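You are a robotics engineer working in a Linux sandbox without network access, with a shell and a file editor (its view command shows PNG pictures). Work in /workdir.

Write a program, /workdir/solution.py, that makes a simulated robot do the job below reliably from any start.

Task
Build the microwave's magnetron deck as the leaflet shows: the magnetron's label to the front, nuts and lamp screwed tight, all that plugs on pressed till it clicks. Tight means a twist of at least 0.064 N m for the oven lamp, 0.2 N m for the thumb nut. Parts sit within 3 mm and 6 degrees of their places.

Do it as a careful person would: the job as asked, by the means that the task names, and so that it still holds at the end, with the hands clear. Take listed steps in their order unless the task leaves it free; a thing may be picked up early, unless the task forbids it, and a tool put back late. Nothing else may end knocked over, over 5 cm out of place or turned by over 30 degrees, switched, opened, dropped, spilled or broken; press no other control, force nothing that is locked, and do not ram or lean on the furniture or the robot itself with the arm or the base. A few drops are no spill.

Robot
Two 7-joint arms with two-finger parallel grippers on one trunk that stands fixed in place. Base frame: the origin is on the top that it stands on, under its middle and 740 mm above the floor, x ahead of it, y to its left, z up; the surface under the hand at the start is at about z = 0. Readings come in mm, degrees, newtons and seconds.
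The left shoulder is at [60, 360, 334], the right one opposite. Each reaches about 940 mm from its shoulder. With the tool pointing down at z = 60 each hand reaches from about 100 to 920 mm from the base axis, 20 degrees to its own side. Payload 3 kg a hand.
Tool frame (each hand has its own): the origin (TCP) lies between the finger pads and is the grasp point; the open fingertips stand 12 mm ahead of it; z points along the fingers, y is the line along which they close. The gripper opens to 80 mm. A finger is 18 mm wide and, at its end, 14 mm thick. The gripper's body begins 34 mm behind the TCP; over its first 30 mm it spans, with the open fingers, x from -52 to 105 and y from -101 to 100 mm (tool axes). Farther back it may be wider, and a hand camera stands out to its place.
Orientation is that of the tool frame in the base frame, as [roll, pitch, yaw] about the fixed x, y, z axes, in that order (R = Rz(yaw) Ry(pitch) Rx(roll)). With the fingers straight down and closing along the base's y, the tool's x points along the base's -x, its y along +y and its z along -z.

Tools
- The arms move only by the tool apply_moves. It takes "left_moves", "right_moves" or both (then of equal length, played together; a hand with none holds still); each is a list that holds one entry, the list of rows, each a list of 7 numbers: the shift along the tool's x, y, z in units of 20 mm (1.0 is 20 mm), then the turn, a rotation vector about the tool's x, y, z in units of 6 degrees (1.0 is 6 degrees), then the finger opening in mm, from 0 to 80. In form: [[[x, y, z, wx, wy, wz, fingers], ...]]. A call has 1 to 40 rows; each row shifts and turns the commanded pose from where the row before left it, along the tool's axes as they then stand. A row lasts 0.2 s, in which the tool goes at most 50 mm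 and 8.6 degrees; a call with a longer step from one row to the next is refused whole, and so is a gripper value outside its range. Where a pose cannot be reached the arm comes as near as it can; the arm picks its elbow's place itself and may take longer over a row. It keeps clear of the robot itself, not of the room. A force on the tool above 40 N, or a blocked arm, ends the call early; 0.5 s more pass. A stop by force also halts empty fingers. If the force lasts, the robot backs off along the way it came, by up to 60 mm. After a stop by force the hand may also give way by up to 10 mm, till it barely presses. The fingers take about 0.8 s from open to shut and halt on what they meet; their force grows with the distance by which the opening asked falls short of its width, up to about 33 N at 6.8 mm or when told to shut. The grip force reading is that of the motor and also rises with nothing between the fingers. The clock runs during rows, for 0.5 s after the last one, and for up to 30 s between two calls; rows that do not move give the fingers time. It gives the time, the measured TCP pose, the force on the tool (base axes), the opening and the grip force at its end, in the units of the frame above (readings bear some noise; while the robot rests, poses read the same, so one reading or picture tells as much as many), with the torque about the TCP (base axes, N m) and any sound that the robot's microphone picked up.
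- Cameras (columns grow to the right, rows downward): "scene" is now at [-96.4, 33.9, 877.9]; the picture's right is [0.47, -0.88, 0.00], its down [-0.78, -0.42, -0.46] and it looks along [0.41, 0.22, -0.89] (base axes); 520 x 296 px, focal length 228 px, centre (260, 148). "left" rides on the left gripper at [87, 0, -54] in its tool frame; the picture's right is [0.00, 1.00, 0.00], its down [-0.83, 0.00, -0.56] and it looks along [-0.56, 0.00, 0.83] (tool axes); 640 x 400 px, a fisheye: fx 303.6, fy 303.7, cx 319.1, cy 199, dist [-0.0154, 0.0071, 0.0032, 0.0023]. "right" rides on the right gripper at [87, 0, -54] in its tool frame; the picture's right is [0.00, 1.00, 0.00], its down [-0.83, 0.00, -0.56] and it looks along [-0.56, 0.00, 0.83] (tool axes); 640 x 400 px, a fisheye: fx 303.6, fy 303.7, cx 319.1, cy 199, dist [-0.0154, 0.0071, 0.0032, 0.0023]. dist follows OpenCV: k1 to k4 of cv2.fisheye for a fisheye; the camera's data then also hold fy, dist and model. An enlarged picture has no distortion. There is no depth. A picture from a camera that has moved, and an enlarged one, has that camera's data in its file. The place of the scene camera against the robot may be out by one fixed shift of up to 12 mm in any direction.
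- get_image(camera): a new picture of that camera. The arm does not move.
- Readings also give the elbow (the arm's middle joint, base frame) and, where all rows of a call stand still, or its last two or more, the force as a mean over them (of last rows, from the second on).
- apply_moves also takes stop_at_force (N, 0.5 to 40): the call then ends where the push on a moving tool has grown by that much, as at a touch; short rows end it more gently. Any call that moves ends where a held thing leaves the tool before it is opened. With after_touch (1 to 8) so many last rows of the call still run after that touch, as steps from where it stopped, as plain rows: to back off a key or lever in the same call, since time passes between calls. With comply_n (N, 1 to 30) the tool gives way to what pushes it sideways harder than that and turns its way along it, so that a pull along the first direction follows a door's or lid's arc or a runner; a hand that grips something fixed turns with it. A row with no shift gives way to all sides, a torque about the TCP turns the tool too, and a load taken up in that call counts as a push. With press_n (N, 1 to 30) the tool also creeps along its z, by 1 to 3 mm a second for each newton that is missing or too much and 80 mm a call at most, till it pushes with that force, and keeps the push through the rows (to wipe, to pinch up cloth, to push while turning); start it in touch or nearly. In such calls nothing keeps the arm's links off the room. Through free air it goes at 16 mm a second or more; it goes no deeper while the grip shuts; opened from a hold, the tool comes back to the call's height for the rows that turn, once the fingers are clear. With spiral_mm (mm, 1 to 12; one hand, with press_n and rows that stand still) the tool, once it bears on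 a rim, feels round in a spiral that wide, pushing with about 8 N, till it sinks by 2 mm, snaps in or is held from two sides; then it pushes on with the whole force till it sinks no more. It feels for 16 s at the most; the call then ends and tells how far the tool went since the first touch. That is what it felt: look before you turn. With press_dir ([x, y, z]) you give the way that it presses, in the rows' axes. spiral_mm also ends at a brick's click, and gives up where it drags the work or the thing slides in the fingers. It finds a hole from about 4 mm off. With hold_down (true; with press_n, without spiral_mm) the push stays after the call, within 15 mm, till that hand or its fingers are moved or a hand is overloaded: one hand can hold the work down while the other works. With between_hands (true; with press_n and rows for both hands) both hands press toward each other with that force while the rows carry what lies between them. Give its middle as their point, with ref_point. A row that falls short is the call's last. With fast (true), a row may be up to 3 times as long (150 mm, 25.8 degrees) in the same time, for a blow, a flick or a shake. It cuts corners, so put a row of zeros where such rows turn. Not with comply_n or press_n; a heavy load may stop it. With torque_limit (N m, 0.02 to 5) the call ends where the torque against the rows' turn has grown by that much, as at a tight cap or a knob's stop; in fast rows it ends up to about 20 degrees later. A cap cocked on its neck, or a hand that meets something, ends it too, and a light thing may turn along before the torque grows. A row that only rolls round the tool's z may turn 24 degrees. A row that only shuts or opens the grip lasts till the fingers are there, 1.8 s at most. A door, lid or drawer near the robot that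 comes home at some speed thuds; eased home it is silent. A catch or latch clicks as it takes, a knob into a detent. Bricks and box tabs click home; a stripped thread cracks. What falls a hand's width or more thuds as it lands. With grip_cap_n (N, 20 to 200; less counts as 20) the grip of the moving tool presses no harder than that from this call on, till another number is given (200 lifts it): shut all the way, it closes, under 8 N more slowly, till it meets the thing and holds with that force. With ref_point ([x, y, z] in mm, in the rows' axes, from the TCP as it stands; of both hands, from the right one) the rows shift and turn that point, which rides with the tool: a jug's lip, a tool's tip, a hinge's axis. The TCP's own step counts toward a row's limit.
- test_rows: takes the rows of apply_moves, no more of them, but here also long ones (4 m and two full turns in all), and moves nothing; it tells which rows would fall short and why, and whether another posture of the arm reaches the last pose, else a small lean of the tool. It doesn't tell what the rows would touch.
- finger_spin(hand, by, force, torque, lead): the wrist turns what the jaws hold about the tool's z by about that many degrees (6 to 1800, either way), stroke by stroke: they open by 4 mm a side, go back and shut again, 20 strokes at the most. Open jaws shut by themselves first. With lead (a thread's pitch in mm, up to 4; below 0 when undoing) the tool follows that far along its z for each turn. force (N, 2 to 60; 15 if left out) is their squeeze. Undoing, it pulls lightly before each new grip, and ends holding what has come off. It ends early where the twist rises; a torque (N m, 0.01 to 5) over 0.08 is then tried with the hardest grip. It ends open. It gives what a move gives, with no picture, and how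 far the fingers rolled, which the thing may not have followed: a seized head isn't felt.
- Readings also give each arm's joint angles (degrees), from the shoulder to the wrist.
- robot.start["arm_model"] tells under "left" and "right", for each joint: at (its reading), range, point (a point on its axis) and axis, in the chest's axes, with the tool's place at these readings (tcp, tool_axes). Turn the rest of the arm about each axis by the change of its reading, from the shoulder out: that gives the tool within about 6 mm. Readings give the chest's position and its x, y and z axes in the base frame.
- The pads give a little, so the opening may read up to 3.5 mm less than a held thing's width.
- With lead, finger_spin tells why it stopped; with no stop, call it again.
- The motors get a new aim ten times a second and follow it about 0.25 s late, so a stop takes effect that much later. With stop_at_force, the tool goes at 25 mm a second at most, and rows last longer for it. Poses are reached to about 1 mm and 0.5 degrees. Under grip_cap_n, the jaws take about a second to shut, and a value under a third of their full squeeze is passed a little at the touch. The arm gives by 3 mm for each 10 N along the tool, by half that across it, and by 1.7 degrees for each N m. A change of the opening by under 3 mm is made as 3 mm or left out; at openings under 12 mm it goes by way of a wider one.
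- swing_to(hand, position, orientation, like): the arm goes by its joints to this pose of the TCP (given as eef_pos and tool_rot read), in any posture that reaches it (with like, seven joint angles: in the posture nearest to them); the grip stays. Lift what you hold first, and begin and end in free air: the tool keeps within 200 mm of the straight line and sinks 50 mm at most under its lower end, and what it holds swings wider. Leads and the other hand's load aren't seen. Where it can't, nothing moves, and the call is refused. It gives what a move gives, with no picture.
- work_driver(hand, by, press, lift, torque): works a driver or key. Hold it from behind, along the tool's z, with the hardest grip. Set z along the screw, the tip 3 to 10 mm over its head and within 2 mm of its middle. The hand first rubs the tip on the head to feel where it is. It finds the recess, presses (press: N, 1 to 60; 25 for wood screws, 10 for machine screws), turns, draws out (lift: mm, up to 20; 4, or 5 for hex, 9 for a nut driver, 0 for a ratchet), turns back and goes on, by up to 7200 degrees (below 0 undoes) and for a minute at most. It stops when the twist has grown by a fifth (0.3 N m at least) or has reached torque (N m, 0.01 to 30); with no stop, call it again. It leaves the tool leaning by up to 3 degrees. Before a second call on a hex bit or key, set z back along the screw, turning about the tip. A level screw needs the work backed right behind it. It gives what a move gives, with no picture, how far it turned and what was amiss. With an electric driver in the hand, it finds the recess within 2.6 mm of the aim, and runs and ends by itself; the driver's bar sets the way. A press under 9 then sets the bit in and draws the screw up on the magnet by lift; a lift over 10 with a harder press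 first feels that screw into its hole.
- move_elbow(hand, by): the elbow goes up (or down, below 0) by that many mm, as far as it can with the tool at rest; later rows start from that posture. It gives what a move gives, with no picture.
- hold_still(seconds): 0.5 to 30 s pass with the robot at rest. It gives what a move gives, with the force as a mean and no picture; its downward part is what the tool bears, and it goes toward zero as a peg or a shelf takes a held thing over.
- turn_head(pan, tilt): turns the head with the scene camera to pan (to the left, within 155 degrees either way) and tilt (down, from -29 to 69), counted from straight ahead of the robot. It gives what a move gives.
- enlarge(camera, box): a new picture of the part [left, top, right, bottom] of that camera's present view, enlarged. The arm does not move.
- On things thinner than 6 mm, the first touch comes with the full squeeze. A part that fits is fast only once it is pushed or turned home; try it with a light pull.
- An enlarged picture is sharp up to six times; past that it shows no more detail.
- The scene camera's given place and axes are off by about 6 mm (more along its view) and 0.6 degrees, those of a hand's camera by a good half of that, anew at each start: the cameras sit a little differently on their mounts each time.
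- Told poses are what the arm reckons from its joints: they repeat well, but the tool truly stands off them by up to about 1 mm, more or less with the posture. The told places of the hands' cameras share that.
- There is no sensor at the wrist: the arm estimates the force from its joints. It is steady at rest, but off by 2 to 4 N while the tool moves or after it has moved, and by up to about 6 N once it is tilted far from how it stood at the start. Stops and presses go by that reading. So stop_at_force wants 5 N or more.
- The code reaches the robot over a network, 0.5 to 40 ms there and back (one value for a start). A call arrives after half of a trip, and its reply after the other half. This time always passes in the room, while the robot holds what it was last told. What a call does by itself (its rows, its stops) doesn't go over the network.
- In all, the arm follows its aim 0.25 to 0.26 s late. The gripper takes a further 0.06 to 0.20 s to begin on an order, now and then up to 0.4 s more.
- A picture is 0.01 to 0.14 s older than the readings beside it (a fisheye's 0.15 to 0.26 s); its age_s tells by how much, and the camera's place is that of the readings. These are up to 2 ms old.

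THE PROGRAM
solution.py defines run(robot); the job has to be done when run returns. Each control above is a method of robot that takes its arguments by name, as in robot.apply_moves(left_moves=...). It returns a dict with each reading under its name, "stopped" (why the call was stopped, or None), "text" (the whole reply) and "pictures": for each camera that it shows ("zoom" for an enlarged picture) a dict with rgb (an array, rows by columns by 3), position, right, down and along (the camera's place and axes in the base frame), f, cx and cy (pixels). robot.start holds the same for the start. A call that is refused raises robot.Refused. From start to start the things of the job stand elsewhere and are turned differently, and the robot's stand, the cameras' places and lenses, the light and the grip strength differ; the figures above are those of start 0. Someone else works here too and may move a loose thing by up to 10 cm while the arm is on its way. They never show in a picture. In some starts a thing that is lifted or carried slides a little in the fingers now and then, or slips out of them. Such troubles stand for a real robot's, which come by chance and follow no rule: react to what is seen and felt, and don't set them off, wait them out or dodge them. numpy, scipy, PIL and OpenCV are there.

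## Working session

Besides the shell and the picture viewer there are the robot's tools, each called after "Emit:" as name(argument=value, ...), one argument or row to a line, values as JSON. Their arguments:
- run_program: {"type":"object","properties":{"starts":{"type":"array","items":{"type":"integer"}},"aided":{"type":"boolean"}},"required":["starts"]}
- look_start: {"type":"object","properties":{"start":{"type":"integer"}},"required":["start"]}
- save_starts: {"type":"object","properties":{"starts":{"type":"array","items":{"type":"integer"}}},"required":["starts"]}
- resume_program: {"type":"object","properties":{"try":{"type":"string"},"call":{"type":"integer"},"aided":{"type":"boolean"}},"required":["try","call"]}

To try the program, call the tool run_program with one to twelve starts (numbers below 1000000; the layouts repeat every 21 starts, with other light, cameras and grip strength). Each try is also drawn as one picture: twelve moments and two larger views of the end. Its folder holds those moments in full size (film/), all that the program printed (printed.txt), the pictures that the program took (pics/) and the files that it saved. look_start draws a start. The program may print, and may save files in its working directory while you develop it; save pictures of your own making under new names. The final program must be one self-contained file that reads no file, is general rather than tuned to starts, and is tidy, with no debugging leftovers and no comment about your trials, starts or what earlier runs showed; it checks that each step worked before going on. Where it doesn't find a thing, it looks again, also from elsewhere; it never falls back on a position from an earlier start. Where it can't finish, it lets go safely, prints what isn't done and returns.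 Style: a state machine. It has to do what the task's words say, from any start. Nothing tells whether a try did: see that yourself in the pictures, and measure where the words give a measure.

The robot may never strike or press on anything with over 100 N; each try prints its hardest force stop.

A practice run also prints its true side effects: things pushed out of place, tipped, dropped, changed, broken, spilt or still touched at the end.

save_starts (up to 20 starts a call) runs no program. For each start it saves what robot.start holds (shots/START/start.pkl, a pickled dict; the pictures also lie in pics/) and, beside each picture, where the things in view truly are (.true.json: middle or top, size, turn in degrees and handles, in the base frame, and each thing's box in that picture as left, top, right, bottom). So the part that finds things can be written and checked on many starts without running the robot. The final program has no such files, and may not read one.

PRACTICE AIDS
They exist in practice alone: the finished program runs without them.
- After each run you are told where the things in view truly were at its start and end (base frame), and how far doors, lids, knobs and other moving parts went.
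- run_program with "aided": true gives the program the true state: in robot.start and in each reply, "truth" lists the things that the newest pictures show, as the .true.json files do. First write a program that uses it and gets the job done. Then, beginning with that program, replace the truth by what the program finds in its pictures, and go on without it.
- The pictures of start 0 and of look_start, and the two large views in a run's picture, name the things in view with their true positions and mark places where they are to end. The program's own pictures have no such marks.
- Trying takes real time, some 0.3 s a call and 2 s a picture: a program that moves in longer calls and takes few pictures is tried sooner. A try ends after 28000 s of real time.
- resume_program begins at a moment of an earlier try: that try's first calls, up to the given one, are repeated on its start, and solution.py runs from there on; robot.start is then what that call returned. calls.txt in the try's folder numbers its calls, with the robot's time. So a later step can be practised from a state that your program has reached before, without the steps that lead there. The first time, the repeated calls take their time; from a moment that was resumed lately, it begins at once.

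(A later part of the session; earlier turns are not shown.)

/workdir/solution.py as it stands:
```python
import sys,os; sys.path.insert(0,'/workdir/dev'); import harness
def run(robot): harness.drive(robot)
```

```bash
cd /workdir/runs; for s in 31 45 49; do echo == $s; grep -B1 "passed its limit\|is blocked" 029_start$s/texts.txt | cut -c1-130 ; done; for e in 31:2309 45:2143 45:2309 39:2230 39:2308 39:2385 57:1969; do s=${e%:*}; t=${e#*:}; echo == $e; awk -v t=$t '$1>t && $1<t+80 && /stop_at_force.: 10/ && /stopped|short|slow/' 029_start$s/texts.txt | cut -c1-200|head -2; done; grep -A4 "^pick 9" 029_start45/log.txt | cut -c1-150;  grep -B2 -A3 "^carry 9" 029_start45/log.txt | cut -c1-150
```

```text
== 31
2168.70 apply_moves {'press_n': 30, 'press_dir': [0.03664370870655627, -0.001744156192509498, 0.9993268717148583]} | 
2169.50 apply_moves {} | stops so far: 1, the hardest at 40 N / stopped in row 2 (right hand): the force on the tool passed its li
--
2179.10 apply_moves {'press_n': 30, 'press_dir': [0.05059294007671332, 0.0034861811375662202, 0.998713272644091]} | stops so far: 
2179.90 apply_moves {} | stops so far: 2, the hardest at 40 N / stopped in row 2 (right hand): the force on the tool passed its li
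--
2189.80 apply_moves {'press_n': 30, 'press_dir': [0.06453230825295797, 0.00870834606723396, 0.9978776207032195]} | stops so far: 2
2190.60 apply_moves {} | stops so far: 3, the hardest at 40 N / stopped in row 2 (right hand): the force on the tool passed its li
--
2200.90 apply_moves {'press_n': 30, 'press_dir': [0.07323819712763167, 0.012184191801255101, 0.9972400473063867]} | stops so far: 
2201.80 apply_moves {} | stops so far: 4, the hardest at 40 N / stopped in row 2 (right hand): the force on the tool passed its li
--
2388.50 apply_moves {} | stops so far: 4, the hardest at 40 N
2389.40 apply_moves {} | stops so far: 5, the hardest at 40 N / stopped in row 3 (right hand): the force on the tool passed its li
== 45
1471.90 apply_moves {'stop_at_force': 10} | 
1472.90 apply_moves {'grip_cap_n': 200} | stops so far: 1, the hardest at 40 N / stopped in row 1 (left hand): the force on the to
== 49
2230.80 apply_moves {'stop_at_force': 6} | 
2231.60 apply_moves {} | stops so far: 1, the hardest at 40 N / stopped in row 1 (left hand): the force on the tool passed its lim
== 31:2309
2324.10 apply_moves {'stop_at_force': 10} | stops so far: 4, the hardest at 40 N / stopped in row 2 (left hand): the force on the tool changed by as much as was asked; the commanded pose now lies on t
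== 45:2143
2159.90 apply_moves {'stop_at_force': 10} | stops so far: 1, the hardest at 40 N / stopped in row 5 (left hand): the force on the tool changed by as much as was asked; the commanded pose now lies on t
== 45:2309
== 39:2230
== 39:2308
== 39:2385
== 57:1969
pick 9 lid t=1713.60 real 3084 cpu 205
  [v111]  part 0.70 share 0.96 [-0.4 -0.2 -0.1] [0.5 0.1]
  [v112]  part 0.72 share 0.90 [ 0.2  0.1 -0.1] [0.2 0. ]
  gripped 15.0 of 16.0 [0.7 0.3]
carry 9 lid t=1731.00 real 3099 cpu 205
  [v112]  part 0.72 share 0.90 [ 0.2  0.1 -0.1] [0.2 0. ]
  gripped 15.0 of 16.0 [0.7 0.3]
carry 9 lid t=1731.00 real 3099 cpu 205
  [v113]  in hand 0.62 (0.62, next 0.45) [-0.4  0.6 -0.1] [0.1 0.1 0.1]  base 0.58 0.58 w135 [ 0.4 -0.9 -0.3] [-0.05 -0.09 -0.15]
insert 9 lid t=1743.50 real 3115 cpu 206
  [v114]  in hand 0.65 (0.65, next 0.47) [ 0.2 -0.1 -0.1] [ 0.1 -0.  -0. ]  base 0.52 0.54 w192 [ 0.1 -0.9 -0.4] [ 0.08 -0.01 -0.01]
```

```bash
cd /workdir/runs; show(){ awk -v a=$2 -v b=$3 '/^[a-z_]+ [0-9-]+ .* t=/{match($0,/t=[0-9.]+/); t=substr($0,RSTART+2,RLENGTH-2)+0} t>=a && t<=b' 029_start$1/log.txt | grep -v '^recover\|next to' | sed 's/  */ /g' | cut -c1-170; }; echo == 45; show 45 1440 1476; echo == 49; show 49 2205 2235; echo == 31; show 31 2125 2190;  show 31 2375 2392; for e in 45:2309:2335 39:2230:2290 57:1969:2000; do IFS=: read s a b <<< $e; echo == $e; awk -v a=$a -v b=$b '$1>a && $1<b' 029_start$s/texts.txt | grep -v "hold_still\|enlarge\|swing_to" | cut -c1-260 | tail -5; done
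```

```text
== 45
plan 8 nut t=1452.00 real 2625 cpu 193
 plan 4.6 left lean 0 width 25.5 direct True open 40 40 way 2 2
pick 8 nut t=1452.00 real 2626 cpu 194
 [v99] part 0.70 share 1.00 [ 2.1 -0.1 -0.8] [2.2 0.3]
 [v100] part 0.69 share 1.00 [ 0. -0.4 -0. ] [0.4 0.1]
 gripped 26.2 of 25.5 [1.3 0.2]
carry 8 nut t=1474.20 real 2646 cpu 195
 [v101] in hand 0.58 (0.58, next 0.42) [-0.3 -0. 0.4] [ 0.1 0.1 -0. ] base 0.76 0.77 w118 [ 0.7 -0. 0.1] [ 0.01 -0.05 -0.01]
== 49
set_down 13 relay t=2218.00 real 4084 cpu 321
 [v159] in hand 0.73 (0.73, next 0.54) [-0.7 -0.1 0. ] [-0.1 -0.1 -0. ]study 13 relay t=2234.20 real 4105 cpu 321
 [v160] [v161] study 0.75 [0.6 0.5] [569. 540. 14.] [-0. -1. -0.]
 TRUE [568. 540. 14.] yaw -180.0 tilt 90 mine [ 0.7 -0.4 -0.1] yaw 0
== 31
plan 13 relay t=2126.60 real 3978 cpu 282
 plan 1.9 right lean 0 width 28 direct True open 42 42 way 2 2
pick 13 relay t=2126.60 real 3979 cpu 282
 [v158] part 0.37 share 1.00 [-2.3 -1. -0.2] [2.6 1.2]
 [v159] part 0.60 share 1.00 [-4.2 -0.5 1.2] [4.4 0.9]
 gripped 29.6 of 28.0 [0.8 0.4]
carry 13 relay t=2151.70 real 4002 cpu 283
 [v160] in hand 0.33 (0.33, next 0.21) [-0.5 0.9 0.3] [ 0.2 -1.3 1.7] base 0.70 0.70 w434 [-0.7 -0.1 0.6] [-0.03 -0.14 0.02]
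insert 13 relay t=2159.50 real 4015 cpu 284
 [v161] in hand 0.47 (0.47, next 0.30) [0.1 0.6 0.8] [ 0.1 3.2 -1.2] base 0.66 0.66 w538 [-0.8 -0.2 0.7] [-0.03 -0.15 0.02]
 off [ 0.3 -0.1 10.5] [-0.3 0.4 -0. ] down to 0.5 [0.2 0.5 1.7]
press 13 relay t=2164.50 real 4024 cpu 285
 pressed to -0.6 [-3.8 -0.9 18.6] False
 pressed to -1.0 [-5.5 -2.2 29.3] False
retry 13 relay t=2168.70 real 4036 cpu 285
insert 13 relay t=2169.50 real 4037 cpu 285
 [v162] in hand 0.51 (0.51, next 0.35) [0.2 0. 0.1] [-0.3 0.7 -0.3] base 0.66 0.66 w574 [-0.9 -0.1 0.7] [-0.03 -0.16 0.02]
 off [ 0.4 0. 10.6] [-0.1 -0.1 -0.2] down to 0.3 [ 0.6 -0.5 1.4]
press 13 relay t=2174.90 real 4050 cpu 286
 pressed to -1.3 [-2. -4.2 17.9] False
 pressed to -1.5 [-1.4 -6.7 29. ] False
retry 13 relay t=2179.10 real 4061 cpu 286
insert 13 relay t=2179.90 real 4063 cpu 286
 [v163] in hand 0.52 (0.52, next 0.33) [ 0.2 -0. -0.6] [-0.2 0.7 -0. ] base 0.65 0.65 w606 [-1. -0.1 0.7] [-0.03 -0.16 0.02]
 off [ 0.1 -0.4 11.5] [-0.3 0.2 0.3] down to 0.0 [-0.5 -0.3 1.9]
press 13 relay t=2185.60 real 4075 cpu 287
 pressed to -1.6 [-3.7 -1.2 17.8] False
 pressed to -1.6 [-5.9 -4.2 29.9] False
retry 13 relay t=2189.80 real 4088 cpu 287
insert 14 fuse t=2379.80 real 4455 cpu 318
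 [v186] in hand 0.69 (0.69, next 0.50) [ 0. -0.2 -0.1] [ 0.2 0. -0.2] base 0.62 0.63 w278 [-1.2 0.4 0.9] [-0.01 -0.07 0.04]
 off [-0.3 0.2 8.5] [-0.1 0. -0.2] down to 2.9 [-0.2 -1.6 9.2]
press 14 fuse t=2384.50 real 4468 cpu 318
 pressed to -0.4 [-2.4 -2.3 20.9] True
check 14 fuse t=2389.40 real 4477 cpu 318
 [v187] [v188] check 0.69 share 0.98 base 0.45 0.48 w246 [-1.3 -0.1 1.2] [-0.12 -0.08 -0.04]
 verdict [-1.6 -0. -0.3] [-0. 0.1 -0.1] True
 TRUE [228. -4. 25.] yaw -96.0 tilt 7 mine [ 0.3 -2. 0.2] 
== 45:2309:2335
2317.80 apply_moves {} | stops so far: 1, the hardest at 40 N
2318.80 test_rows {} | every row is in reach
2321.20 apply_moves {'stop_at_force': 10} | stops so far: 1, the hardest at 40 N
2329.70 apply_moves {'stop_at_force': 10} | stops so far: 1, the hardest at 40 N
== 39:2230:2290
2260.20 apply_moves {'stop_at_force': 10} | 
2268.80 apply_moves {'stop_at_force': 10} | 
2277.20 apply_moves {'stop_at_force': 10} | 
2282.50 apply_moves {'stop_at_force': 10} | the left forearm leant on something, up to 6 N
2283.40 apply_moves {} | 
== 57:1969:2000
1977.90 apply_moves {} | 
1979.00 test_rows {} | every row is in reach
1981.40 apply_moves {'stop_at_force': 10} | 
1990.00 apply_moves {'stop_at_force': 10} | 
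1998.50 apply_moves {'stop_at_force': 10} | 
```

```bash
cd /workdir/dev; ls; wc -l src/*.py; cat head.txt; cat build.py
```

```text
__pycache__
a_geom_old.py
all.sh
ana.py
build.py
c_fit_old.py
calib.pkl
calib2.pkl
ck.py
colours.pkl
data.py
deck.pkl
deck2.pkl
deck3.pkl
ed.py
ex.py
exp1.py
exp2.py
exp3.py
exp4.py
fake.py
fit_deck.py
fit_fing.py
fit_parts.py
fits.pkl
go.py
harness.py
head.txt
kin.py
lg.sh
lib.py
meas.py
models.py
mont.py
mup.py
parts.pkl
pfit.py
refit.py
rp.py
sb.sh
src
src_v1
src_v2
src_v3
src_v4
src_v5
src_v6
sv.py
sweep.py
t1.py
t2.py
t3.py
t4.py
t5.py
tcol.py
tdet.py
terms.py
tgrasp.py
times.py
tmap.py
touch.py
tpinch.py
tplan.py
tpull.py
tpush.py
tstroke.py
ttray.py
ttray2.py
world0.pkl
world1.pkl
world2.pkl
world3.pkl
world4.pkl
world5.pkl
world6.pkl
world7.pkl
world8.pkl
world9.pkl
   265 src/a_geom.py
   211 src/b_shapes.py
   212 src/c_fit.py
   286 src/c_search.py
   276 src/d_arm.py
   291 src/e_body.py
   285 src/f_plan.py
    42 src/g_steps.py
   661 src/h_job.py
  2529 total
"""Builds the microwave's magnetron deck.

The hand cameras find the things by fitting models of their shapes to the pictures. A state machine (`Job`) then takes
the leaflet's steps in order: it looks at the part, picks it up, lines it up over its seat by sight, presses or screws it
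home, and checks the result before it goes on.
"""

"""build.py [OUT]: joins src/*.py without the dev lines"""
import glob,sys,re
head=open('/workdir/dev/head.txt').read()
text=head+'\n\n\n'.join(''.join(l for l in open(f) if not l.rstrip().endswith('# dev')).strip('\n') for f in sorted(glob.glob('/workdir/dev/src/*.py')))+'\n'
out=sys.argv[1] if len(sys.argv)>1 else '/workdir/solution.py'
compile(text,out,'exec'); open(out,'w').write(text); print(len(text.split('\n')),'lines')
```

```bash
cd /workdir/dev; cat src/h_job.py
```

```text
# ---------------------------------------------------------------------------
# The job, as a state machine: each state returns the next
# ---------------------------------------------------------------------------

SURVEY_SPOTS = ((470, 700), (170, 700), (470, 380), (190, 380), (190, 70), (470, 70), (470, -240), (190, -240),
                (170, -560), (470, -560))
PARTS = {MAGNETRON: 1, MOTOR: 1, DUCT: 1, LID: 1, WHEEL: 1, CAPACITOR: 1, RELAY: 1, GASKET: 1, BOOT: 1, LAMP: 1,
         CUTOUT: 1, FUSE: 1, NUT: 4, GROMMET: 2}
TOUCH = 8.0
SWAYS = ((4.0, 6.0), (3.0, 4.0), (2.0, 2.5))
SLIPS = ([(0, 0), (4, 0), (8, 0), (-4, 0), *itertools.product((0, 4, 8), (-18, -6, 6, 18))],
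         [*itertools.product((12, 16, 20, 24), (0, -10, 10, -22, 22)), *itertools.product((0, 6), (-42, -30, 30, 42))])
FIRM = 4
MOST_MISSES = 5
MOST_SETBACKS = 14


def from_above(slant, avoided=()):
    """Rates directions to look from: best at this slant, and well away from those already used."""
    return lambda direction: (abs(angle(direction, Z) - slant) / 13
                              + sum(max(0, 55 - angle(direction, used)) / 10 for used in avoided))


def around(centre, radius):
    return centre + radius * np.vstack([X, -X, Y, -Y, Z, -Z])


def corners_of(thing):
    return move(thing.pose, thing.kind.shape.corners)


class Job:
    """`source` and `goal` are the stances in which the part is taken up and put down; `direct` tells that the goal is
    its seat, and `target` is where the hand has seen that seat."""

    def __init__(self, robot):
        self.body = Body(robot)
        self.steps = leaflet_steps()
        self.step = self.part = self.hand = self.grip = self.source = self.goal = self.target = None
        self.direct, self.astray = True, False
        self.views, self.tried, self.refuted = [], [], []
        self.home = self.sway = None
        self.setbacks = self.misses = self.rounds = 0

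    def run(self):
        state = self.rise
        while state:
            try:
                state = state()
            except Setback as setback:
                state = self.after(setback)

    def after(self, setback):
        """The state that follows a setback."""
        print('SETBACK', setback)  # dev
        self.setbacks += 1
        if self.grip:
            self.tried.append((self.grip, self.hand))
        if self.setbacks <= MOST_SETBACKS:
            return self.recover
        print(f'Giving up: {setback}')
        return self.give_up

    # -- What is where

    def others(self, *left_out):
        return [thing for thing in self.body.things if thing not in left_out and thing.kind is not UNKNOWN]

    def fitted(self):
        return [step.part for step in self.steps if step.part]

    def loose(self, kind):
        return [thing for thing in self.body.known(kind) if thing not in self.fitted()]

    def base(self):
        return self.body.known(self.step.base)[0]

    def seat(self):
        return self.base().pose @ self.step.seat

    def shift_deck(self, change):
        """Notes that the deck, with all that is on it, has moved."""
        on_seat = [part for part in self.loose(self.step.kind) if gap(part.pose, self.seat())[0] < 15]
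        for thing in [*self.body.known(DECK), *self.fitted(), *on_seat]:
            thing.pose = change @ thing.pose

    def look_round(self, points, distance, count, slant=35, border=0):
        """Pictures of the points from several sides, and from yet others after each setback."""
        views = []
        used = [DIRECTIONS[k] for k in self.body.random.integers(len(DIRECTIONS), size=min(self.setbacks, 2))]
        for _ in range(count):
            views.append(self.body.look(points, distance, from_above(slant, used), border=border))
            used.append(views[-1].pose[:3, 3] - points.mean(0))
        return views

    def take_stock(self, views, kinds):
        """Adds the things of these kinds that are missing and show in the views."""
        body = self.body

        def allowed(place):
            return body.on_table(place) and sum(np.linalg.norm((place - spot)[:2]) < 25 for spot in self.refuted) < 2

        for kind in kinds:
            missing = PARTS.get(kind, 1) - len(body.known(kind))
            if missing > 0:
                body.things += [thing for _, thing in detect(kind, views, self.others(), allowed, missing)]

    def sight_part(self):
        """Takes a picture of the loose part and sets its pose by that and the earlier ones."""
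        part, others = self.part, self.others(self.part)
        view = self.body.picture(self.hand, corners_of(part), 0.3, slop=0.1)
        alone, sightings = refine(part, [view], others, narrowing(3.5, 0.9), (3, 3, 1), 0.5)
        print('  part %.2f share %.2f' % (agreement(sightings), sightings[0].share), end='')  # dev
        if sightings[0].share > 0.25:
            if agreement(sightings) < 0.25:
                raise Setback(f'the {part.kind.name} is not where it was')
            for earlier in self.views:
                earlier.slop = max(earlier.slop, 0.4 if earlier.hand is view.hand else 3.0)
            self.views.append(view)
            found, _ = refine(alone, self.views, others, narrowing(3.5, 0.7), 1.5, 2)
            print('', (found.middle - part.middle).round(1), np.round(part.kind.misfit(found.pose, part.pose), 1), end='')  # dev
            part.pose = part.kind.nearest(found.pose, part.pose)
        print()  # dev

    def sight_load(self, view):
        """Finds how the part lies in the fingers; it may have slid down or swung between them."""
        hand, fits = self.hand, []
        down = unit(-hand.pose[2, :3] * [1, 0, 1])
        for slips in SLIPS:
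            for slide, swing in slips:
                path = [frame(slide * down) @ turn(Y, swing), Play((1.0, 0.4, 0.7), (1.5, 5, 1.5)), hand.hold]
                held = Sighting(view, hand.load.kind.shape, [inv(view.pose) @ view.cover[0].pose, *path], (), view.cover[1])
                agreed = adjust([held], narrowing(2.5, 0.6))
                fits.append((0.85 * agreed - 0.08 if fits else agreed, product(path)))
            agreed, hold = max(fits, key=lambda fit: fit[0])
            if agreed > 0.3:
                break
        print('  in hand %.2f (%.2f, next %.2f)' % (agreed, fits[0][0], max(f[0] for f in fits[1:])), (hold @ inv(hand.hold))[:3, 3].round(1), rotvec(hold @ inv(hand.hold)).round(1), end='')  # dev
        if agreed > 0.2:
            hand.hold, hand.load.pose = hold, hand.pose @ hold

    def sight_seat(self):
        """The seat's pose by the pictures in `views`, or None if its base is in view but not where it was."""
        base = self.base()
        others, fits = self.others(base, *[hand.load for hand in self.body.hands]), []
        for reach, offset in [(2.5, 0 * X), (7, 0 * X), *[(2.5, 3 * side * axis) for side in BOTH for axis in (X, Y)]]:
            guess = Thing(base.kind, frame(offset) @ base.pose)
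            yaw = reach / 12 if base.kind is DECK else 1.5
            fits.append(refine(guess, self.views, others, narrowing(reach, 0.6), (reach / 2, reach / 2, 0.8), (0.2, 0.2, yaw)))
        found, sightings = max(fits, key=lambda fit: agreement(fit[1]) * (1 if fit is fits[0] else 0.9))
        print('  base %.2f %.2f w%d' % (agreement(fits[0][1]), max(agreement(f[1]) for f in fits[1:]), sum(s.weights.sum() for s in fits[0][1])), ((found.pose @ self.step.seat)[:3, 3] - self.seat()[:3, 3]).round(1), rotvec(found.pose @ inv(base.pose)).round(2))  # dev
        if sum(sighting.weights.sum() for sighting in fits[0][1]) < 20:
            return self.seat()
        return found.pose @ self.step.seat if agreement(sightings) > 0.2 else None

    def sight_target(self):
        """Takes a picture of the seat and of the part, and sets `target` by it."""
        hand, kind = self.hand, self.step.kind
        points = np.vstack([corners_of(self.part), corners_of(Thing(kind, self.target)), around(self.target[:3, 3], 25)])
        self.views.append(self.body.picture(hand, points, 0.1, slop=0.1))
        if hand.load:
            self.sight_load(self.views[-1])
        seat = self.sight_seat()
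        if seat is None:
            self.astray = True
            raise Setback(f'the {self.step.base.name} is not where it was')
        self.target = kind.nearest(seat, self.target)

    def close_in(self, stance, sight):
        """Takes the hand along the stance's way. Before and after, `sight` looks and gives the pose to make for."""
        tool = sight()
        self.body.feel(self.hand, *[offset @ tool for offset in stance.way[1:]])
        return sight()

    def height(self):
        """How far the part in the hand is over its seat."""
        return float(self.part.pose[2, 3] - self.target[2, 3])

    def no_way(self, aim):
        """The setback for a plan that was not found; the next may go nearer to the robot itself."""
        for hand in self.body.hands:
            hand.arm.leeway = min(hand.arm.leeway + 5, 15)
        return Setback(f'there is no way to {aim}')

    def penalty(self, grip, hand):
        """Grips like those that have been tried on this part come later."""
        return sum(2 + 3 * (grip is old) for old, user in self.tried if user is hand and abs(grip.lean - old.lean) < 15)

    # -- States: getting to know the table

    def rise(self):
        """Lifts both hands over everything that may stand on the table."""
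        body = self.body
        for hand in body.hands:
            x, _, z = hand.pose[:3, 3]
            body.glide(hand, shift(z=420 - z) @ hand.pose, shift(min(0, 480 - x), 0, 430 - z) @ hand.pose)
        body.things = [Thing(MAST, np.eye(4)), Thing(UNKNOWN, np.eye(4)), Thing(WALL, shift(680) @ turn(Z, -90)),
                       *[Thing(LEAFLET, shift(470, y) @ turn(Z, -90)) for y in (-100, 300)]]
        return self.survey

    def survey(self):
        """Looks over the table, sets the cameras right by the deck, and finds all things."""
        body = self.body
        views = [body.look(grid(3, 63) + [x, y, 5], 500, from_above(0)) for x, y in SURVEY_SPOTS]
        fingers = []
        for hand in body.hands:
            if all(view.hand is not hand for view in views):
                views.append(body.look(grid(3, 63) + [300, 0, 5], 500, from_above(0), [hand]))
            tips = move(hand.pose, list(itertools.product((-9, 9), (-55, 55), (-6, 12))))
            fingers.append(body.picture(hand, tips, 0.03))
            hand.mat = np.median([mat for view in views if view.hand is hand
                                  for mat in [mat_colour(view.rgb)] if mat is not None], axis=0)
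        known = body.known(MAST)
        found = guesses(DECK, [Evidence(view, DECK, known) for view in views], lambda place: 50 < place[0] < 520)
        if not found:
            raise Setback('the deck is not to be seen')
        overhead = best_views(found[0][1], views, known, 4)
        deck, _ = calibrate(fingers + overhead, found[0][1], known, narrowing(20, 4))
        close = []
        for hand in body.hands[::1 if body.active is body.hands[0] else -1]:
            used = []
            for x in (-110, 110, 0):
                points = move(deck.pose, grid(1, 100) + [x, 0, 45])
                close.append(body.look(points, 340, from_above(35, used), [hand]))
                used.append(close[-1].pose[:3, 3] - points.mean(0))
        for reaches in (narrowing(9, 3), narrowing(2.5, 0.7)):
            deck, agreed = calibrate(fingers + overhead + close, deck, known, reaches)
        if agreed < 0.35:
            raise Setback('the deck is not made out')
        _, leaflet = find_leaflet(views, known + [deck], deck)
        body.things = known + [deck, leaflet, Thing(WALL, leaflet.pose @ shift(y=207))]
        views += close
        body.things += find_trays(views, self.others(), body.on_table)
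        self.take_stock(views, PARTS)
        body.things += [Thing(STAND, frame(part.pose[:3, 3] * [1, 1, 0]) @ align(X, part.pose[:3, 0] * [1, 1, 0])) for part in body.known(MAGNETRON)
                        if part.pose[2, 2] > 0.99 and part.pose[2, 3] > 27]
        self.take_stock(views, [STAND])
        self.home, self.step = deck.middle, self.steps[0]
        return self.make_room

    def make_room(self):
        """Pulls the deck a little way off by one of its studs, if the front nut or the lamp is close to the arm's foot."""
        body, deck = self.body, self.body.known(DECK)[0]
        things = [thing for thing in body.things if thing.kind in PARTS or thing.kind in TRAYS]
        pull = best_pull(deck, self.home, [(-110, -75, 0), (-190, -50, 0)], things)
        print('  pull', pull.round(), deck.middle.round())  # dev
        if not pull.any() or self.setbacks > 2:
            return self.settle
        stud = Thing(STUD, frame(move(deck.pose, (-18, 45, 12))) @ align(Y, pull))
        plan = best_grip([Site(body, stud, stud.pose, 20), Site(body, stud, frame(pull) @ stud.pose, 20, gone=deck)],
                         body.hands, self.penalty)
        if plan is None:
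            return self.settle
        self.grip, (self.goal, _) = plan[1]
        self.hand = hand = self.goal.hand
        self.astray, tool = True, stud.pose @ self.grip.tool
        body.travel(hand, self.goal.joints)
        body.open_to(hand, self.goal.opening)
        body.feel(hand, *[offset @ tool for offset in self.goal.way[1:]], tool)
        body.ensure_reach(hand, frame(pull * 1.25) @ tool)
        body.open_to(hand, 0, grip_cap_n=200)
        print('  stud', hand.side, self.grip.lean, hand.opening, end='')  # dev
        start = hand.pose[:3, 3]
        for _ in range(2):
            left = start + pull + 3.5 * Z - hand.pose[:3, 3]
            if body.glide(hand, frame(left) @ hand.pose, step=2)['stopped']:
                break
            print('', (hand.pose[:3, 3] - start).round(1), hand.force.round(), end='')  # dev
        body.glide(hand, frame(-unit(pull) * min(9, np.linalg.norm(hand.force[:2]) / 3)) @ hand.pose, step=2)
        print('', (hand.pose[:3, 3] - start).round(1), hand.force.round())  # dev
        moved = frame((hand.pose[:3, 3] - start) * [1, 1, 0])
        self.shift_deck(moved)
        hand.trail = [moved @ pose for pose in hand.trail]
        self.let_go()
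        self.setbacks += 1
        return self.recover

    def settle(self):
        """Forgets the setbacks of the step that is done."""
        self.setbacks, self.rounds, self.grip, self.tried, self.refuted = 0, 0, None, [], []
        for hand in self.body.hands:
            hand.arm.shunned, hand.arm.leeway = [], 0.0
        return self.choose

    def choose(self):
        """Turns to the first step that is not done, and to the nearest part for it."""
        self.step = next((step for step in self.steps if not step.part), None)
        if self.step is None:
            return self.finish
        parts = self.loose(self.step.kind)
        if not parts:
            return self.search
        self.part = min(parts, key=lambda part: np.linalg.norm(part.middle - self.seat()[:3, 3]))
< truncated lines 294-366 >
...plan is None:
            raise self.no_way(f'bring the {part.kind.name} to its seat')
        self.grip, (self.source, self.goal) = plan[1]
        self.hand = self.source.hand
        print('  plan %.1f' % plan[0], self.hand.side, 'lean', self.grip.lean, 'width', self.grip.width, 'direct', self.direct, 'open %.0f %.0f' % (self.source.opening, self.goal.opening), 'way', len(self.source.way), len(self.goal.way))  # dev
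        return self.pick

    def pick(self):
        """Goes down round the part with open fingers, grips it and lifts it."""
        body, hand, part, stance = self.body, self.hand, self.part, self.source
        body.travel(hand, stance.joints)
        body.open_to(hand, stance.opening)
        part.pose = part.kind.nearest(part.pose, stance.at)

        def sight():
            self.sight_part()
            return part.pose @ self.grip.tool

        tool = self.close_in(stance, sight)
        body.feel(hand, stance.way[-1] @ tool, tool)
        body.open_to(hand, 0, grip_cap_n=part.kind.squeeze)
        print('  gripped %.1f of %.1f' % (hand.opening, self.grip.width), np.round(gap(hand.pose, tool), 1))  # dev
        if abs(hand.opening + 1.5 - self.grip.width) > 4.5:
            raise Setback(f'the fingers missed the {part.kind.name}')
        hold = inv(hand.pose) @ part.pose
        seated = hold @ self.grip.tool
        hand.load, hand.hold = part, shift(y=-seated[1, 3]) @ align(seated[:3, 1], Y) @ hold
        if body.glide(hand, hand.trail[-1], step=5, stop_at_force=20)['stopped']:
            hand.load, self.step.fast = None, self.step.clicks
            raise Setback(f'the {part.kind.name} does not come free')
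        hand.trail.pop()
        self.misses = 0
        return self.carry if self.direct else self.set_down

    def replan(self):
        """Chooses anew where to take the part, as it now lies in the fingers."""
        body, hand = self.body, self.hand
        body.back_out(hand)
        goals = list(self.goal_sites())
        grips = [Grip(inv(hand.hold) @ shift(z=-back), hand.opening + 1, self.grip.lean) for back in (0, 3)]
        for self.grip, goal in itertools.product(grips, goals):
            plan = goal.stance(self.grip, hand) if self.misses < MOST_MISSES else None
            if plan:
                break
        self.direct = plan is not None
        plan = (plan or stopover(body, self.part, goal, lambda site: site.stance(self.grip, hand))
                or Site(body, self.part, self.source.at, 20, SLANT).stance(self.grip, hand))
        if plan is None:
            raise self.no_way(f'put the {self.part.kind.name} down')
        self.goal = plan[1]
        return self.carry if self.direct else self.set_down

    def carry(self):
        """Brings the part over its seat."""
        body, hand, stance = self.body, self.hand, self.goal
        body.travel(hand, stance.joints)
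        self.views, self.target = [], self.step.kind.nearest(self.seat(), stance.at)
        self.sight_target()
        slid, swung = gap(inv(hand.hold), self.grip.tool)
        if slid > 4.5 or swung > 8:
            return self.replan
        raised = frame(Z * (stance.at[2, 3] - self.seat()[2, 3]))
        body.feel(hand, *[offset @ raised @ self.target @ inv(hand.hold) for offset in stance.way[1:]])
        return self.insert

    def insert(self):
        """Lines the part up by sight and lowers it till it bears. If it lands on a rim, tries again, then by feel."""
        body, hand, step = self.body, self.hand, self.step
        self.sight_target()
        tool = self.target @ inv(hand.hold)
        over = shift(z=step.entry + 6) @ tool
        body.ensure_reach(hand, over, shift(z=step.bearing) @ tool)
        body.feel(hand, shift(z=step.entry + 3) @ tool)
        hand.trail[-1] = over
        body.clicked = False
        print('  off', (hand.pose[:3, 3] - tool[:3, 3]).round(1), rotvec(hand.pose @ inv(tool)).round(1), end='')  # dev
        body.glide(hand, shift(z=min(step.bearing - 3, 0)) @ tool, step=1.2, stop_at_force=TOUCH)
        print('  down to %.1f' % self.height(), hand.force.round(1))  # dev
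        rim = (step.entry + step.bearing) / 2
        if self.height() > rim and not body.clicked:
            body.press(hand, 16 if self.misses else 12, 4)
            print('  straight to %.1f' % self.height(), (hand.pose[:3, 3] - tool[:3, 3]).round(1), hand.force.round(1))  # dev
        if self.height() > rim and not body.clicked and self.misses > 1:
            body.press(hand, 12, 3, spiral_mm=3)
            print('  spiral to %.1f' % self.height(), (hand.pose[:3, 3] - tool[:3, 3]).round(1), hand.force.round(1))  # dev
        return self.press if self.height() <= rim or body.clicked else self.retry

    def retry(self):
        """Lifts the part off its seat for another try."""
        self.misses += 1
        self.body.glide(self.hand, self.hand.trail.pop(), step=3)
        if self.misses >= MOST_MISSES:
            raise Setback(f'the {self.step.kind.name} does not go in')
        return self.insert

    def press(self):
        """Pushes the part home: till it clicks, if it is one that does."""
        body, step = self.body, self.step
        if step.clicks:
            for force in (20, 30):
                if not body.clicked:
                    body.press(self.hand, force, 8)
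                    print('  pressed to %.1f' % self.height(), self.hand.force.round(1), body.clicked)  # dev
            step.fast = body.clicked
            if not step.fast and self.misses < MOST_MISSES - 1:
                return self.retry
        elif self.height() > step.bearing + 0.5:
            body.press(self.hand, 12, 6)
            print('  pressed to %.1f' % self.height(), self.hand.force.round(1), body.clicked)  # dev
        self.let_go()
        return self.check

    def set_down(self):
        """Lays the part on the table."""
        body, hand, stance = self.body, self.hand, self.goal
        body.travel(hand, stance.joints)
        self.sight_load(body.picture(hand, corners_of(self.part), 0.2))
        tool = stance.at @ inv(hand.hold)
        body.feel(hand, *[offset @ tool for offset in stance.way[1:]])
        hand.trail.append(hand.pose)
        body.glide(hand, shift(z=-2) @ tool, step=1.5, stop_at_force=6)
        self.let_go()
        body.back_out(hand)
        self.setbacks += 1
        return self.study if self.setbacks <= MOST_SETBACKS else self.give_up

    def let_go(self):
        """Opens the fingers and lifts them off the part."""
        body, hand = self.body, self.hand
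        hand.load = None
        body.open_to(hand, self.goal.opening)
        body.glide(hand, frame(Z * (hand.trail.pop() - hand.pose)[2, 3]) @ hand.pose, step=5)

    def screw(self):
        """Puts open fingers round the part that is to be screwed down."""
        body, step = self.body, self.step
        for self.sway, notch in itertools.product(SWAYS, (15, 3)):
            site = Site(body, self.part, self.seat(), step.entry + 6, notch=notch, sway=self.sway)
            plan = best_grip([site], body.hands, self.penalty)
            if plan:
                break
        else:
            raise self.no_way(f'turn the {step.kind.name}')
        self.grip, (self.goal,) = plan[1]
        self.hand = hand = self.goal.hand
        print('  sway %.1f' % plan[0], hand.side, 'lean', self.grip.lean, self.sway, 'open', self.goal.opening, 'way', len(self.goal.way), 'z %.1f' % self.grip.tool[2, 3])  # dev
        body.travel(hand, self.goal.joints)
        body.open_to(hand, self.goal.opening)
        self.views, self.target = [], self.goal.at

        def sight():
            self.sight_target()
            return self.target @ self.grip.tool

        tool = self.close_in(self.goal, sight)
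        body.feel(hand, self.goal.way[-1] @ tool, tool)
        body.ensure_reach(hand, *site.swayed(tool))
        return self.roll

    def roll(self):
        """Runs the part down its thread, and well past the turns that it takes."""
        body, hand, step = self.body, self.hand, self.step
        reach = self.sway[0]
        laps = int(360 * (1.6 * max(self.height(), 0) / step.lead + 3.5) / (11 * reach - 7))
        for bout in np.array_split(range(laps), 1 + laps // 30):
            body.open_to(hand, 0, grip_cap_n=20)
            if abs(hand.opening + 1.5 - self.grip.width) > 3:
                raise Setback(f'the fingers missed the {step.kind.name}')
            side, tool = unit(hand.pose[:3, 1] * [1, 1, 0]), self.target @ self.grip.tool
            print('  centre %.1f %.1f' % ((hand.pose - tool)[:3, 3] @ side, hand.opening), end='')  # dev
            self.target = frame(side * ((hand.pose - tool)[:3, 3] @ side)) @ self.target
            body.open_to(hand, self.grip.width + 2.2)
            body.roll(hand, self.target @ self.grip.tool, reach, len(bout))
        self.part.pose = self.target
        return self.tighten

    def tighten(self):
        """Twists the part in short strokes till most of them end on the torque, and then on till the pads slide."""
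        body, hand, step = self.body, self.hand, self.step
        axis, tool, stroke = frame(self.target[:3, 3]), self.target @ self.grip.tool, 2 * self.sway[1]
        arc = [axis @ turn(Z, degrees) @ inv(axis) @ tool for degrees in np.linspace(stroke / 2, -stroke / 2, 4)]
        body.open_to(hand, min(self.goal.opening, self.grip.width + 7))
        self.rounds += 1
        firmness = 0
        for _ in range(int(8 + 90 / stroke)):
            firmness = max(0, firmness + (1 if body.twist(hand, arc, step.kind.squeeze, torque_limit=0.2) else -1))
            print(firmness, end='')  # dev
            if firmness == FIRM:
                break
        print(' held')  # dev
        if firmness < FIRM and self.rounds % 2:
            return self.roll
        for _ in range(int(2 + 60 / stroke)):
            body.twist(hand, arc, step.kind.squeeze)
        step.fast = firmness == FIRM or self.rounds >= 6
        self.tried.append((self.grip, hand))
        body.glide(hand, tool)
        self.let_go()
        return self.check

    def check(self):
        """Looks at the part from just above it and from free air."""
        body, hand, part = self.body, self.hand, self.part
        if self.step.fast:
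            part.pose = self.target
        self.views = [body.picture(hand, corners_of(part), 0.4, slop=0.1)]
        body.back_out(hand)
        self.views.append(body.picture(hand, np.vstack([corners_of(part), around(part.middle, 40)]), 0.2, slop=0.1))
        found, sightings = refine(part, self.views, self.others(part), narrowing(3, 0.7), 2, 3)
        print('  check %.2f share %.2f' % (agreement(sightings), max(s.share for s in sightings)), end='')  # dev
        part.pose = found.pose
        state = agreement(sightings) > 0.25 and self.verdict()
        if not state:
            raise Setback(f'the {part.kind.name} does not sit right')
        return state

    def verdict(self):
        """The next state if the views show the part on its seat, else None."""
        step, part = self.step, self.part
        seat = self.sight_seat() if gap(part.pose, self.seat())[0] < 30 else None
        if seat is None:
            return None
        offset = part.kind.nearest(inv(seat) @ part.pose, np.eye(4))
        print('  verdict', offset[:3, 3].round(1), rotvec(offset).round(1), step.fast)  # dev
        if step.twist and part.kind.same(offset, shift(z=np.clip(offset[2, 3], -2, step.bearing + 2)), 3, 10):
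            if not step.fast or offset[2, 3] > (1.5 if self.rounds < 4 else 3):
                part.pose, step.fast = self.seat() @ shift(z=offset[2, 3]), False
                return self.screw if self.rounds < 9 else None
        elif step.clicks != step.fast or step.twist or not part.kind.same(offset, np.eye(4), *((3, 8) if step.fast else (2.5, 4.5))):
            return None
        flat = frame(offset[:3, 3] * [1, 1, 0]) @ turn(Z, rotvec(offset)[2])
        part.pose, step.part = self.seat() @ (np.eye(4) if step.fast else flat), part
        if step.base is DECK:
            self.shift_deck(frame((seat - self.seat())[:3, 3] * [0.4, 0.4, 0]))
        return self.settle

    # -- States: setbacks, and the end

    def recover(self):
        """Gets the hands back to free air, and takes the step up again."""
        for hand in self.body.hands:
            if hand.trail and not hand.load and self.grip:
                self.body.open_to(hand, min(WIDE, max(hand.asked, self.grip.width + 6)))
            self.body.back_out(hand)
        if self.step is None:
            return self.finish if self.fitted() else self.survey
        if self.astray:
            return self.locate
        if any(hand.load for hand in self.body.hands):
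            self.misses += 1
            return self.replan
        if self.part is None:
            return self.make_room
        return self.study if self.part in self.loose(self.step.kind) else self.search

    def locate(self):
        """Finds the deck anew, and with it all that is fitted."""
        deck, fits = self.body.known(DECK)[0], []
        views = self.look_round(corners_of(deck), 450, 2, 15, 0.2)
        others = self.others(deck, *self.fitted())
        found = guesses(DECK, [Evidence(view, DECK, others) for view in views], self.body.on_table)
        for guess in [deck] + [thing for _, thing in found[:3]]:
            riders = [Thing(part.kind, guess.pose @ inv(deck.pose) @ part.pose) for part in self.fitted()]
            fits.append(refine(guess, views, others + riders, narrowing(15, 1.5), *DECK.slack))
        change = max(fits, key=lambda fit: agreement(fit[1]))[0].pose @ inv(deck.pose)
        print('  deck', [round(agreement(f[1]), 2) for f in fits], (move(change, deck.middle) - deck.middle).round(1), rotvec(change).round(2))  # dev
        self.shift_deck(change)
        self.astray = False
        return self.recover

    def finish(self):
        """Takes both hands away from the work."""
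        for hand in self.body.hands[::1 if self.body.active is self.body.hands[0] else -1]:
            self.body.travel(hand, PARKED)
        return self.report

    def give_up(self):
        """Lowers what is held till it bears, lets go, and leaves."""
        body, hand = self.body, self.hand or self.body.active
        with contextlib.suppress(Setback):
            if hand.load:
                hand.trail.append(hand.pose)
                body.glide(hand, shift(z=-2 - hand.load.kind.shape.lowest(hand.load.pose)) @ hand.pose, step=5, stop_at_force=6)
                hand.load = None
        with contextlib.suppress(Setback):
            body.open_to(hand, min(WIDE, hand.opening + 10))
            self.finish()
        return self.report

    def report(self):
        undone = [step.kind.name for step in self.steps if not step.part]
        print('Not done: ' + ', '.join(undone) if undone else 'The magnetron deck is built.')


def run(robot):
    Job(robot).run()
```

```bash
cd /workdir/dev; sed -n 290,370p src/h_job.py; cat src/g_steps.py
```

```text
        parts = self.loose(self.step.kind)
        if not parts:
            return self.search
        self.part = min(parts, key=lambda part: np.linalg.norm(part.middle - self.seat()[:3, 3]))
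        return self.study

    def study(self):
        """Takes a close look from two sides at the part and at what lies next to it."""
        body, part, kind = self.body, self.part, self.part.kind
        radius, middle = kind.shape.radius, frame(kind.shape.centre)
        self.views = self.look_round(np.vstack([corners_of(part), around(part.middle, 32)]), 200 + radius, 2, border=0.2)
        hints = [part] + [Thing(kind, part.pose @ middle @ turn(Z, 180) @ inv(middle))] * (kind.fold == 1)
        found = detect(kind, self.views, self.others(part), lambda place: np.linalg.norm(place - part.middle) < radius + 50,
                       finest=0.9, hints=hints)
        if not found:
            body.things.remove(part)
            self.refuted.append(part.middle)
            raise Setback(f'the {kind.name} is not where it was')
        print('  study %.2f' % found[0][0], np.round(kind.misfit(part.pose, found[0][1].pose), 1), found[0][1].middle.round(), found[0][1].pose[2, :3].round(2))  # dev
        part.pose = shift(z=max(0, -kind.shape.lowest(found[0][1].pose))) @ found[0][1].pose
        for thing in self.others(part, *self.fitted()):
            if (thing.kind in PARTS or thing.kind in TRAYS) and thing.kind.shape.distance(move(inv(thing.pose), [part.middle]))[0] < radius + 40:
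                seen, sightings = refine(thing, self.views, self.others(thing), narrowing(4, 0.9), (3, 3, 1.5), 1 if thing.kind.flat else 3)
                print('    next to', thing.kind.name, '%.2f %.2f' % (agreement(sightings), max(s.share for s in sightings)), (seen.middle - thing.middle).round(1))  # dev
                if agreement(sightings) > 0.3 and max(sighting.share for sighting in sightings) > 0.2:
                    thing.pose = seen.pose
        return self.verdict() or self.plan

    def search(self):
        """Looks for a part for this step: round where it was last, then all over the table and from other sides."""
        body, kind = self.body, self.step.kind
        last = self.part.middle if self.part and self.part.kind is kind else self.seat()[:3, 3]
        spots = sorted(SURVEY_SPOTS, key=lambda spot: np.linalg.norm(spot - last[:2]))
        views = []
        for count, slant in ((2, 20), (4, 45)):
            if not self.loose(kind) or not views:
                views += self.look_round(grid(2, 75) + [*last[:2], 20], 430, count, slant)
                self.take_stock(views, [kind])
        for slant in (15, 40):
            views = []
            for x, y in spots:
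                if self.loose(kind):
                    return self.choose
                views += self.look_round(grid(3, 63) + [x, y, 5], 470, 1, slant)
                self.take_stock(views[-3:], [kind])
            body.things = [thing for thing in body.things if thing.kind not in PARTS or thing in self.fitted()]
            self.take_stock(views, dict.fromkeys([kind, *PARTS]))
        if self.loose(kind):
            return self.choose
        self.setbacks += 3
        raise Setback(f'no {kind.name} is to be seen')

    # -- States: taking a part to its seat

    def goal_sites(self):
        """The part where it is let go on its seat; a round one also in finer turns."""
        step = self.step
        height = step.bearing - 1 if step.twist else 0
        for notch in (15, 3)[:1 + (step.kind.fold == ROUND)]:
            yield Site(self.body, self.part, shift(z=height) @ self.seat(), step.entry - height + 6, notch=notch)

    def plan(self):
        """Chooses the hand and the grip; if none serves at both ends, a place to lay the part down on the way."""
        body, part = self.body, self.part
        self.step.fast = False
        source = Site(body, part, part.pose, max(20, self.step.entry + 4), SLANT)
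        askew = len(self.tried) > 4 or self.setbacks and not best_grip([source], body.hands)
        grips, self.tried = (pinches(part.kind, source.poses[0]), self.tried[-2:]) if askew else (grips_of(part.kind), self.tried)
        within_reach = best_grip([source], body.hands, grips=grips)
        for goal in self.goal_sites():
            plan = best_grip([source, goal], body.hands, self.penalty) if within_reach and not askew else None
            if plan:
                break
        self.direct = plan is not None
        if not self.direct and within_reach and best_grip([goal], body.hands):
            plan = stopover(body, part, goal, lambda site: best_grip([source, site], body.hands, self.penalty, grips))
        if plan is None:
            raise self.no_way(f'bring the {part.kind.name} to its seat')
        self.grip, (self.source, self.goal) = plan[1]
        self.hand = self.source.hand
        print('  plan %.1f' % plan[0], self.hand.side, 'lean', self.grip.lean, 'width', self.grip.width, 'direct', self.direct, 'open %.0f %.0f' % (self.source.opening, self.goal.opening), 'way', len(self.source.way), len(self.goal.way))  # dev
# ---------------------------------------------------------------------------
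# The leaflet's steps
# ---------------------------------------------------------------------------

@dataclass(eq=False)
class Step:
    """A part goes on its base at `seat` (in the base's frame).

    entry: the height over the seat at which the two first meet.  bearing: the height at which it stops when rightly
    aimed and not pushed.  clicks: it is pressed home.  twist, lead: the torque in N m to which it is screwed, and its
    thread's pitch.  fast: it has clicked or come tight.
    """
    kind: Kind
    base: Kind
    seat: np.ndarray
    entry: float
    bearing: float = 1.0
    clicks: bool = False
    twist: float = 0.0
    lead: float = 0.0
    part: Thing = None
    fast: bool = False


def leaflet_steps():
    return [*[Step(GROMMET, DECK, shift(65, 68 * side, 12), 32) for side in BOTH],
            Step(GASKET, DECK, shift(-110, 0, 36), 4, 2),
            Step(MAGNETRON, DECK, shift(-110, 0, 40.3), 20),
            Step(MOTOR, DECK, shift(65, 0, 24), 20),
            *[Step(NUT, DECK, shift(-110, 75 * side, 43.3), 15.3, 5.5, twist=0.2, lead=1) for side in BOTH],
            *[Step(NUT, DECK, shift(65, 68 * side, 27.8), 16.2, 5.5, twist=0.2, lead=1) for side in BOTH],
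            Step(LID, MAGNETRON, shift(-16, 0, 77), 8, clicks=True),
            Step(CUTOUT, MAGNETRON, shift(30, 0, 55), 6, clicks=True),
            Step(DUCT, DECK, shift(-18, 0, 12), 15),
            Step(WHEEL, MOTOR, shift(0, 0, 39.6), 14, clicks=True),
            Step(RELAY, DECK, shift(165, -5, 24), 8, 3, clicks=True),
            Step(FUSE, DECK, shift(165, -66, 25.3), 6, 2.5, clicks=True),
            Step(CAPACITOR, DECK, shift(165, 60, 12), 22),
            Step(BOOT, CAPACITOR, shift(0, 0, 79), 10, clicks=True),
            Step(LAMP, DECK, shift(-190, -50, 16), 16, 9.4, twist=0.064, lead=2.8)]
```

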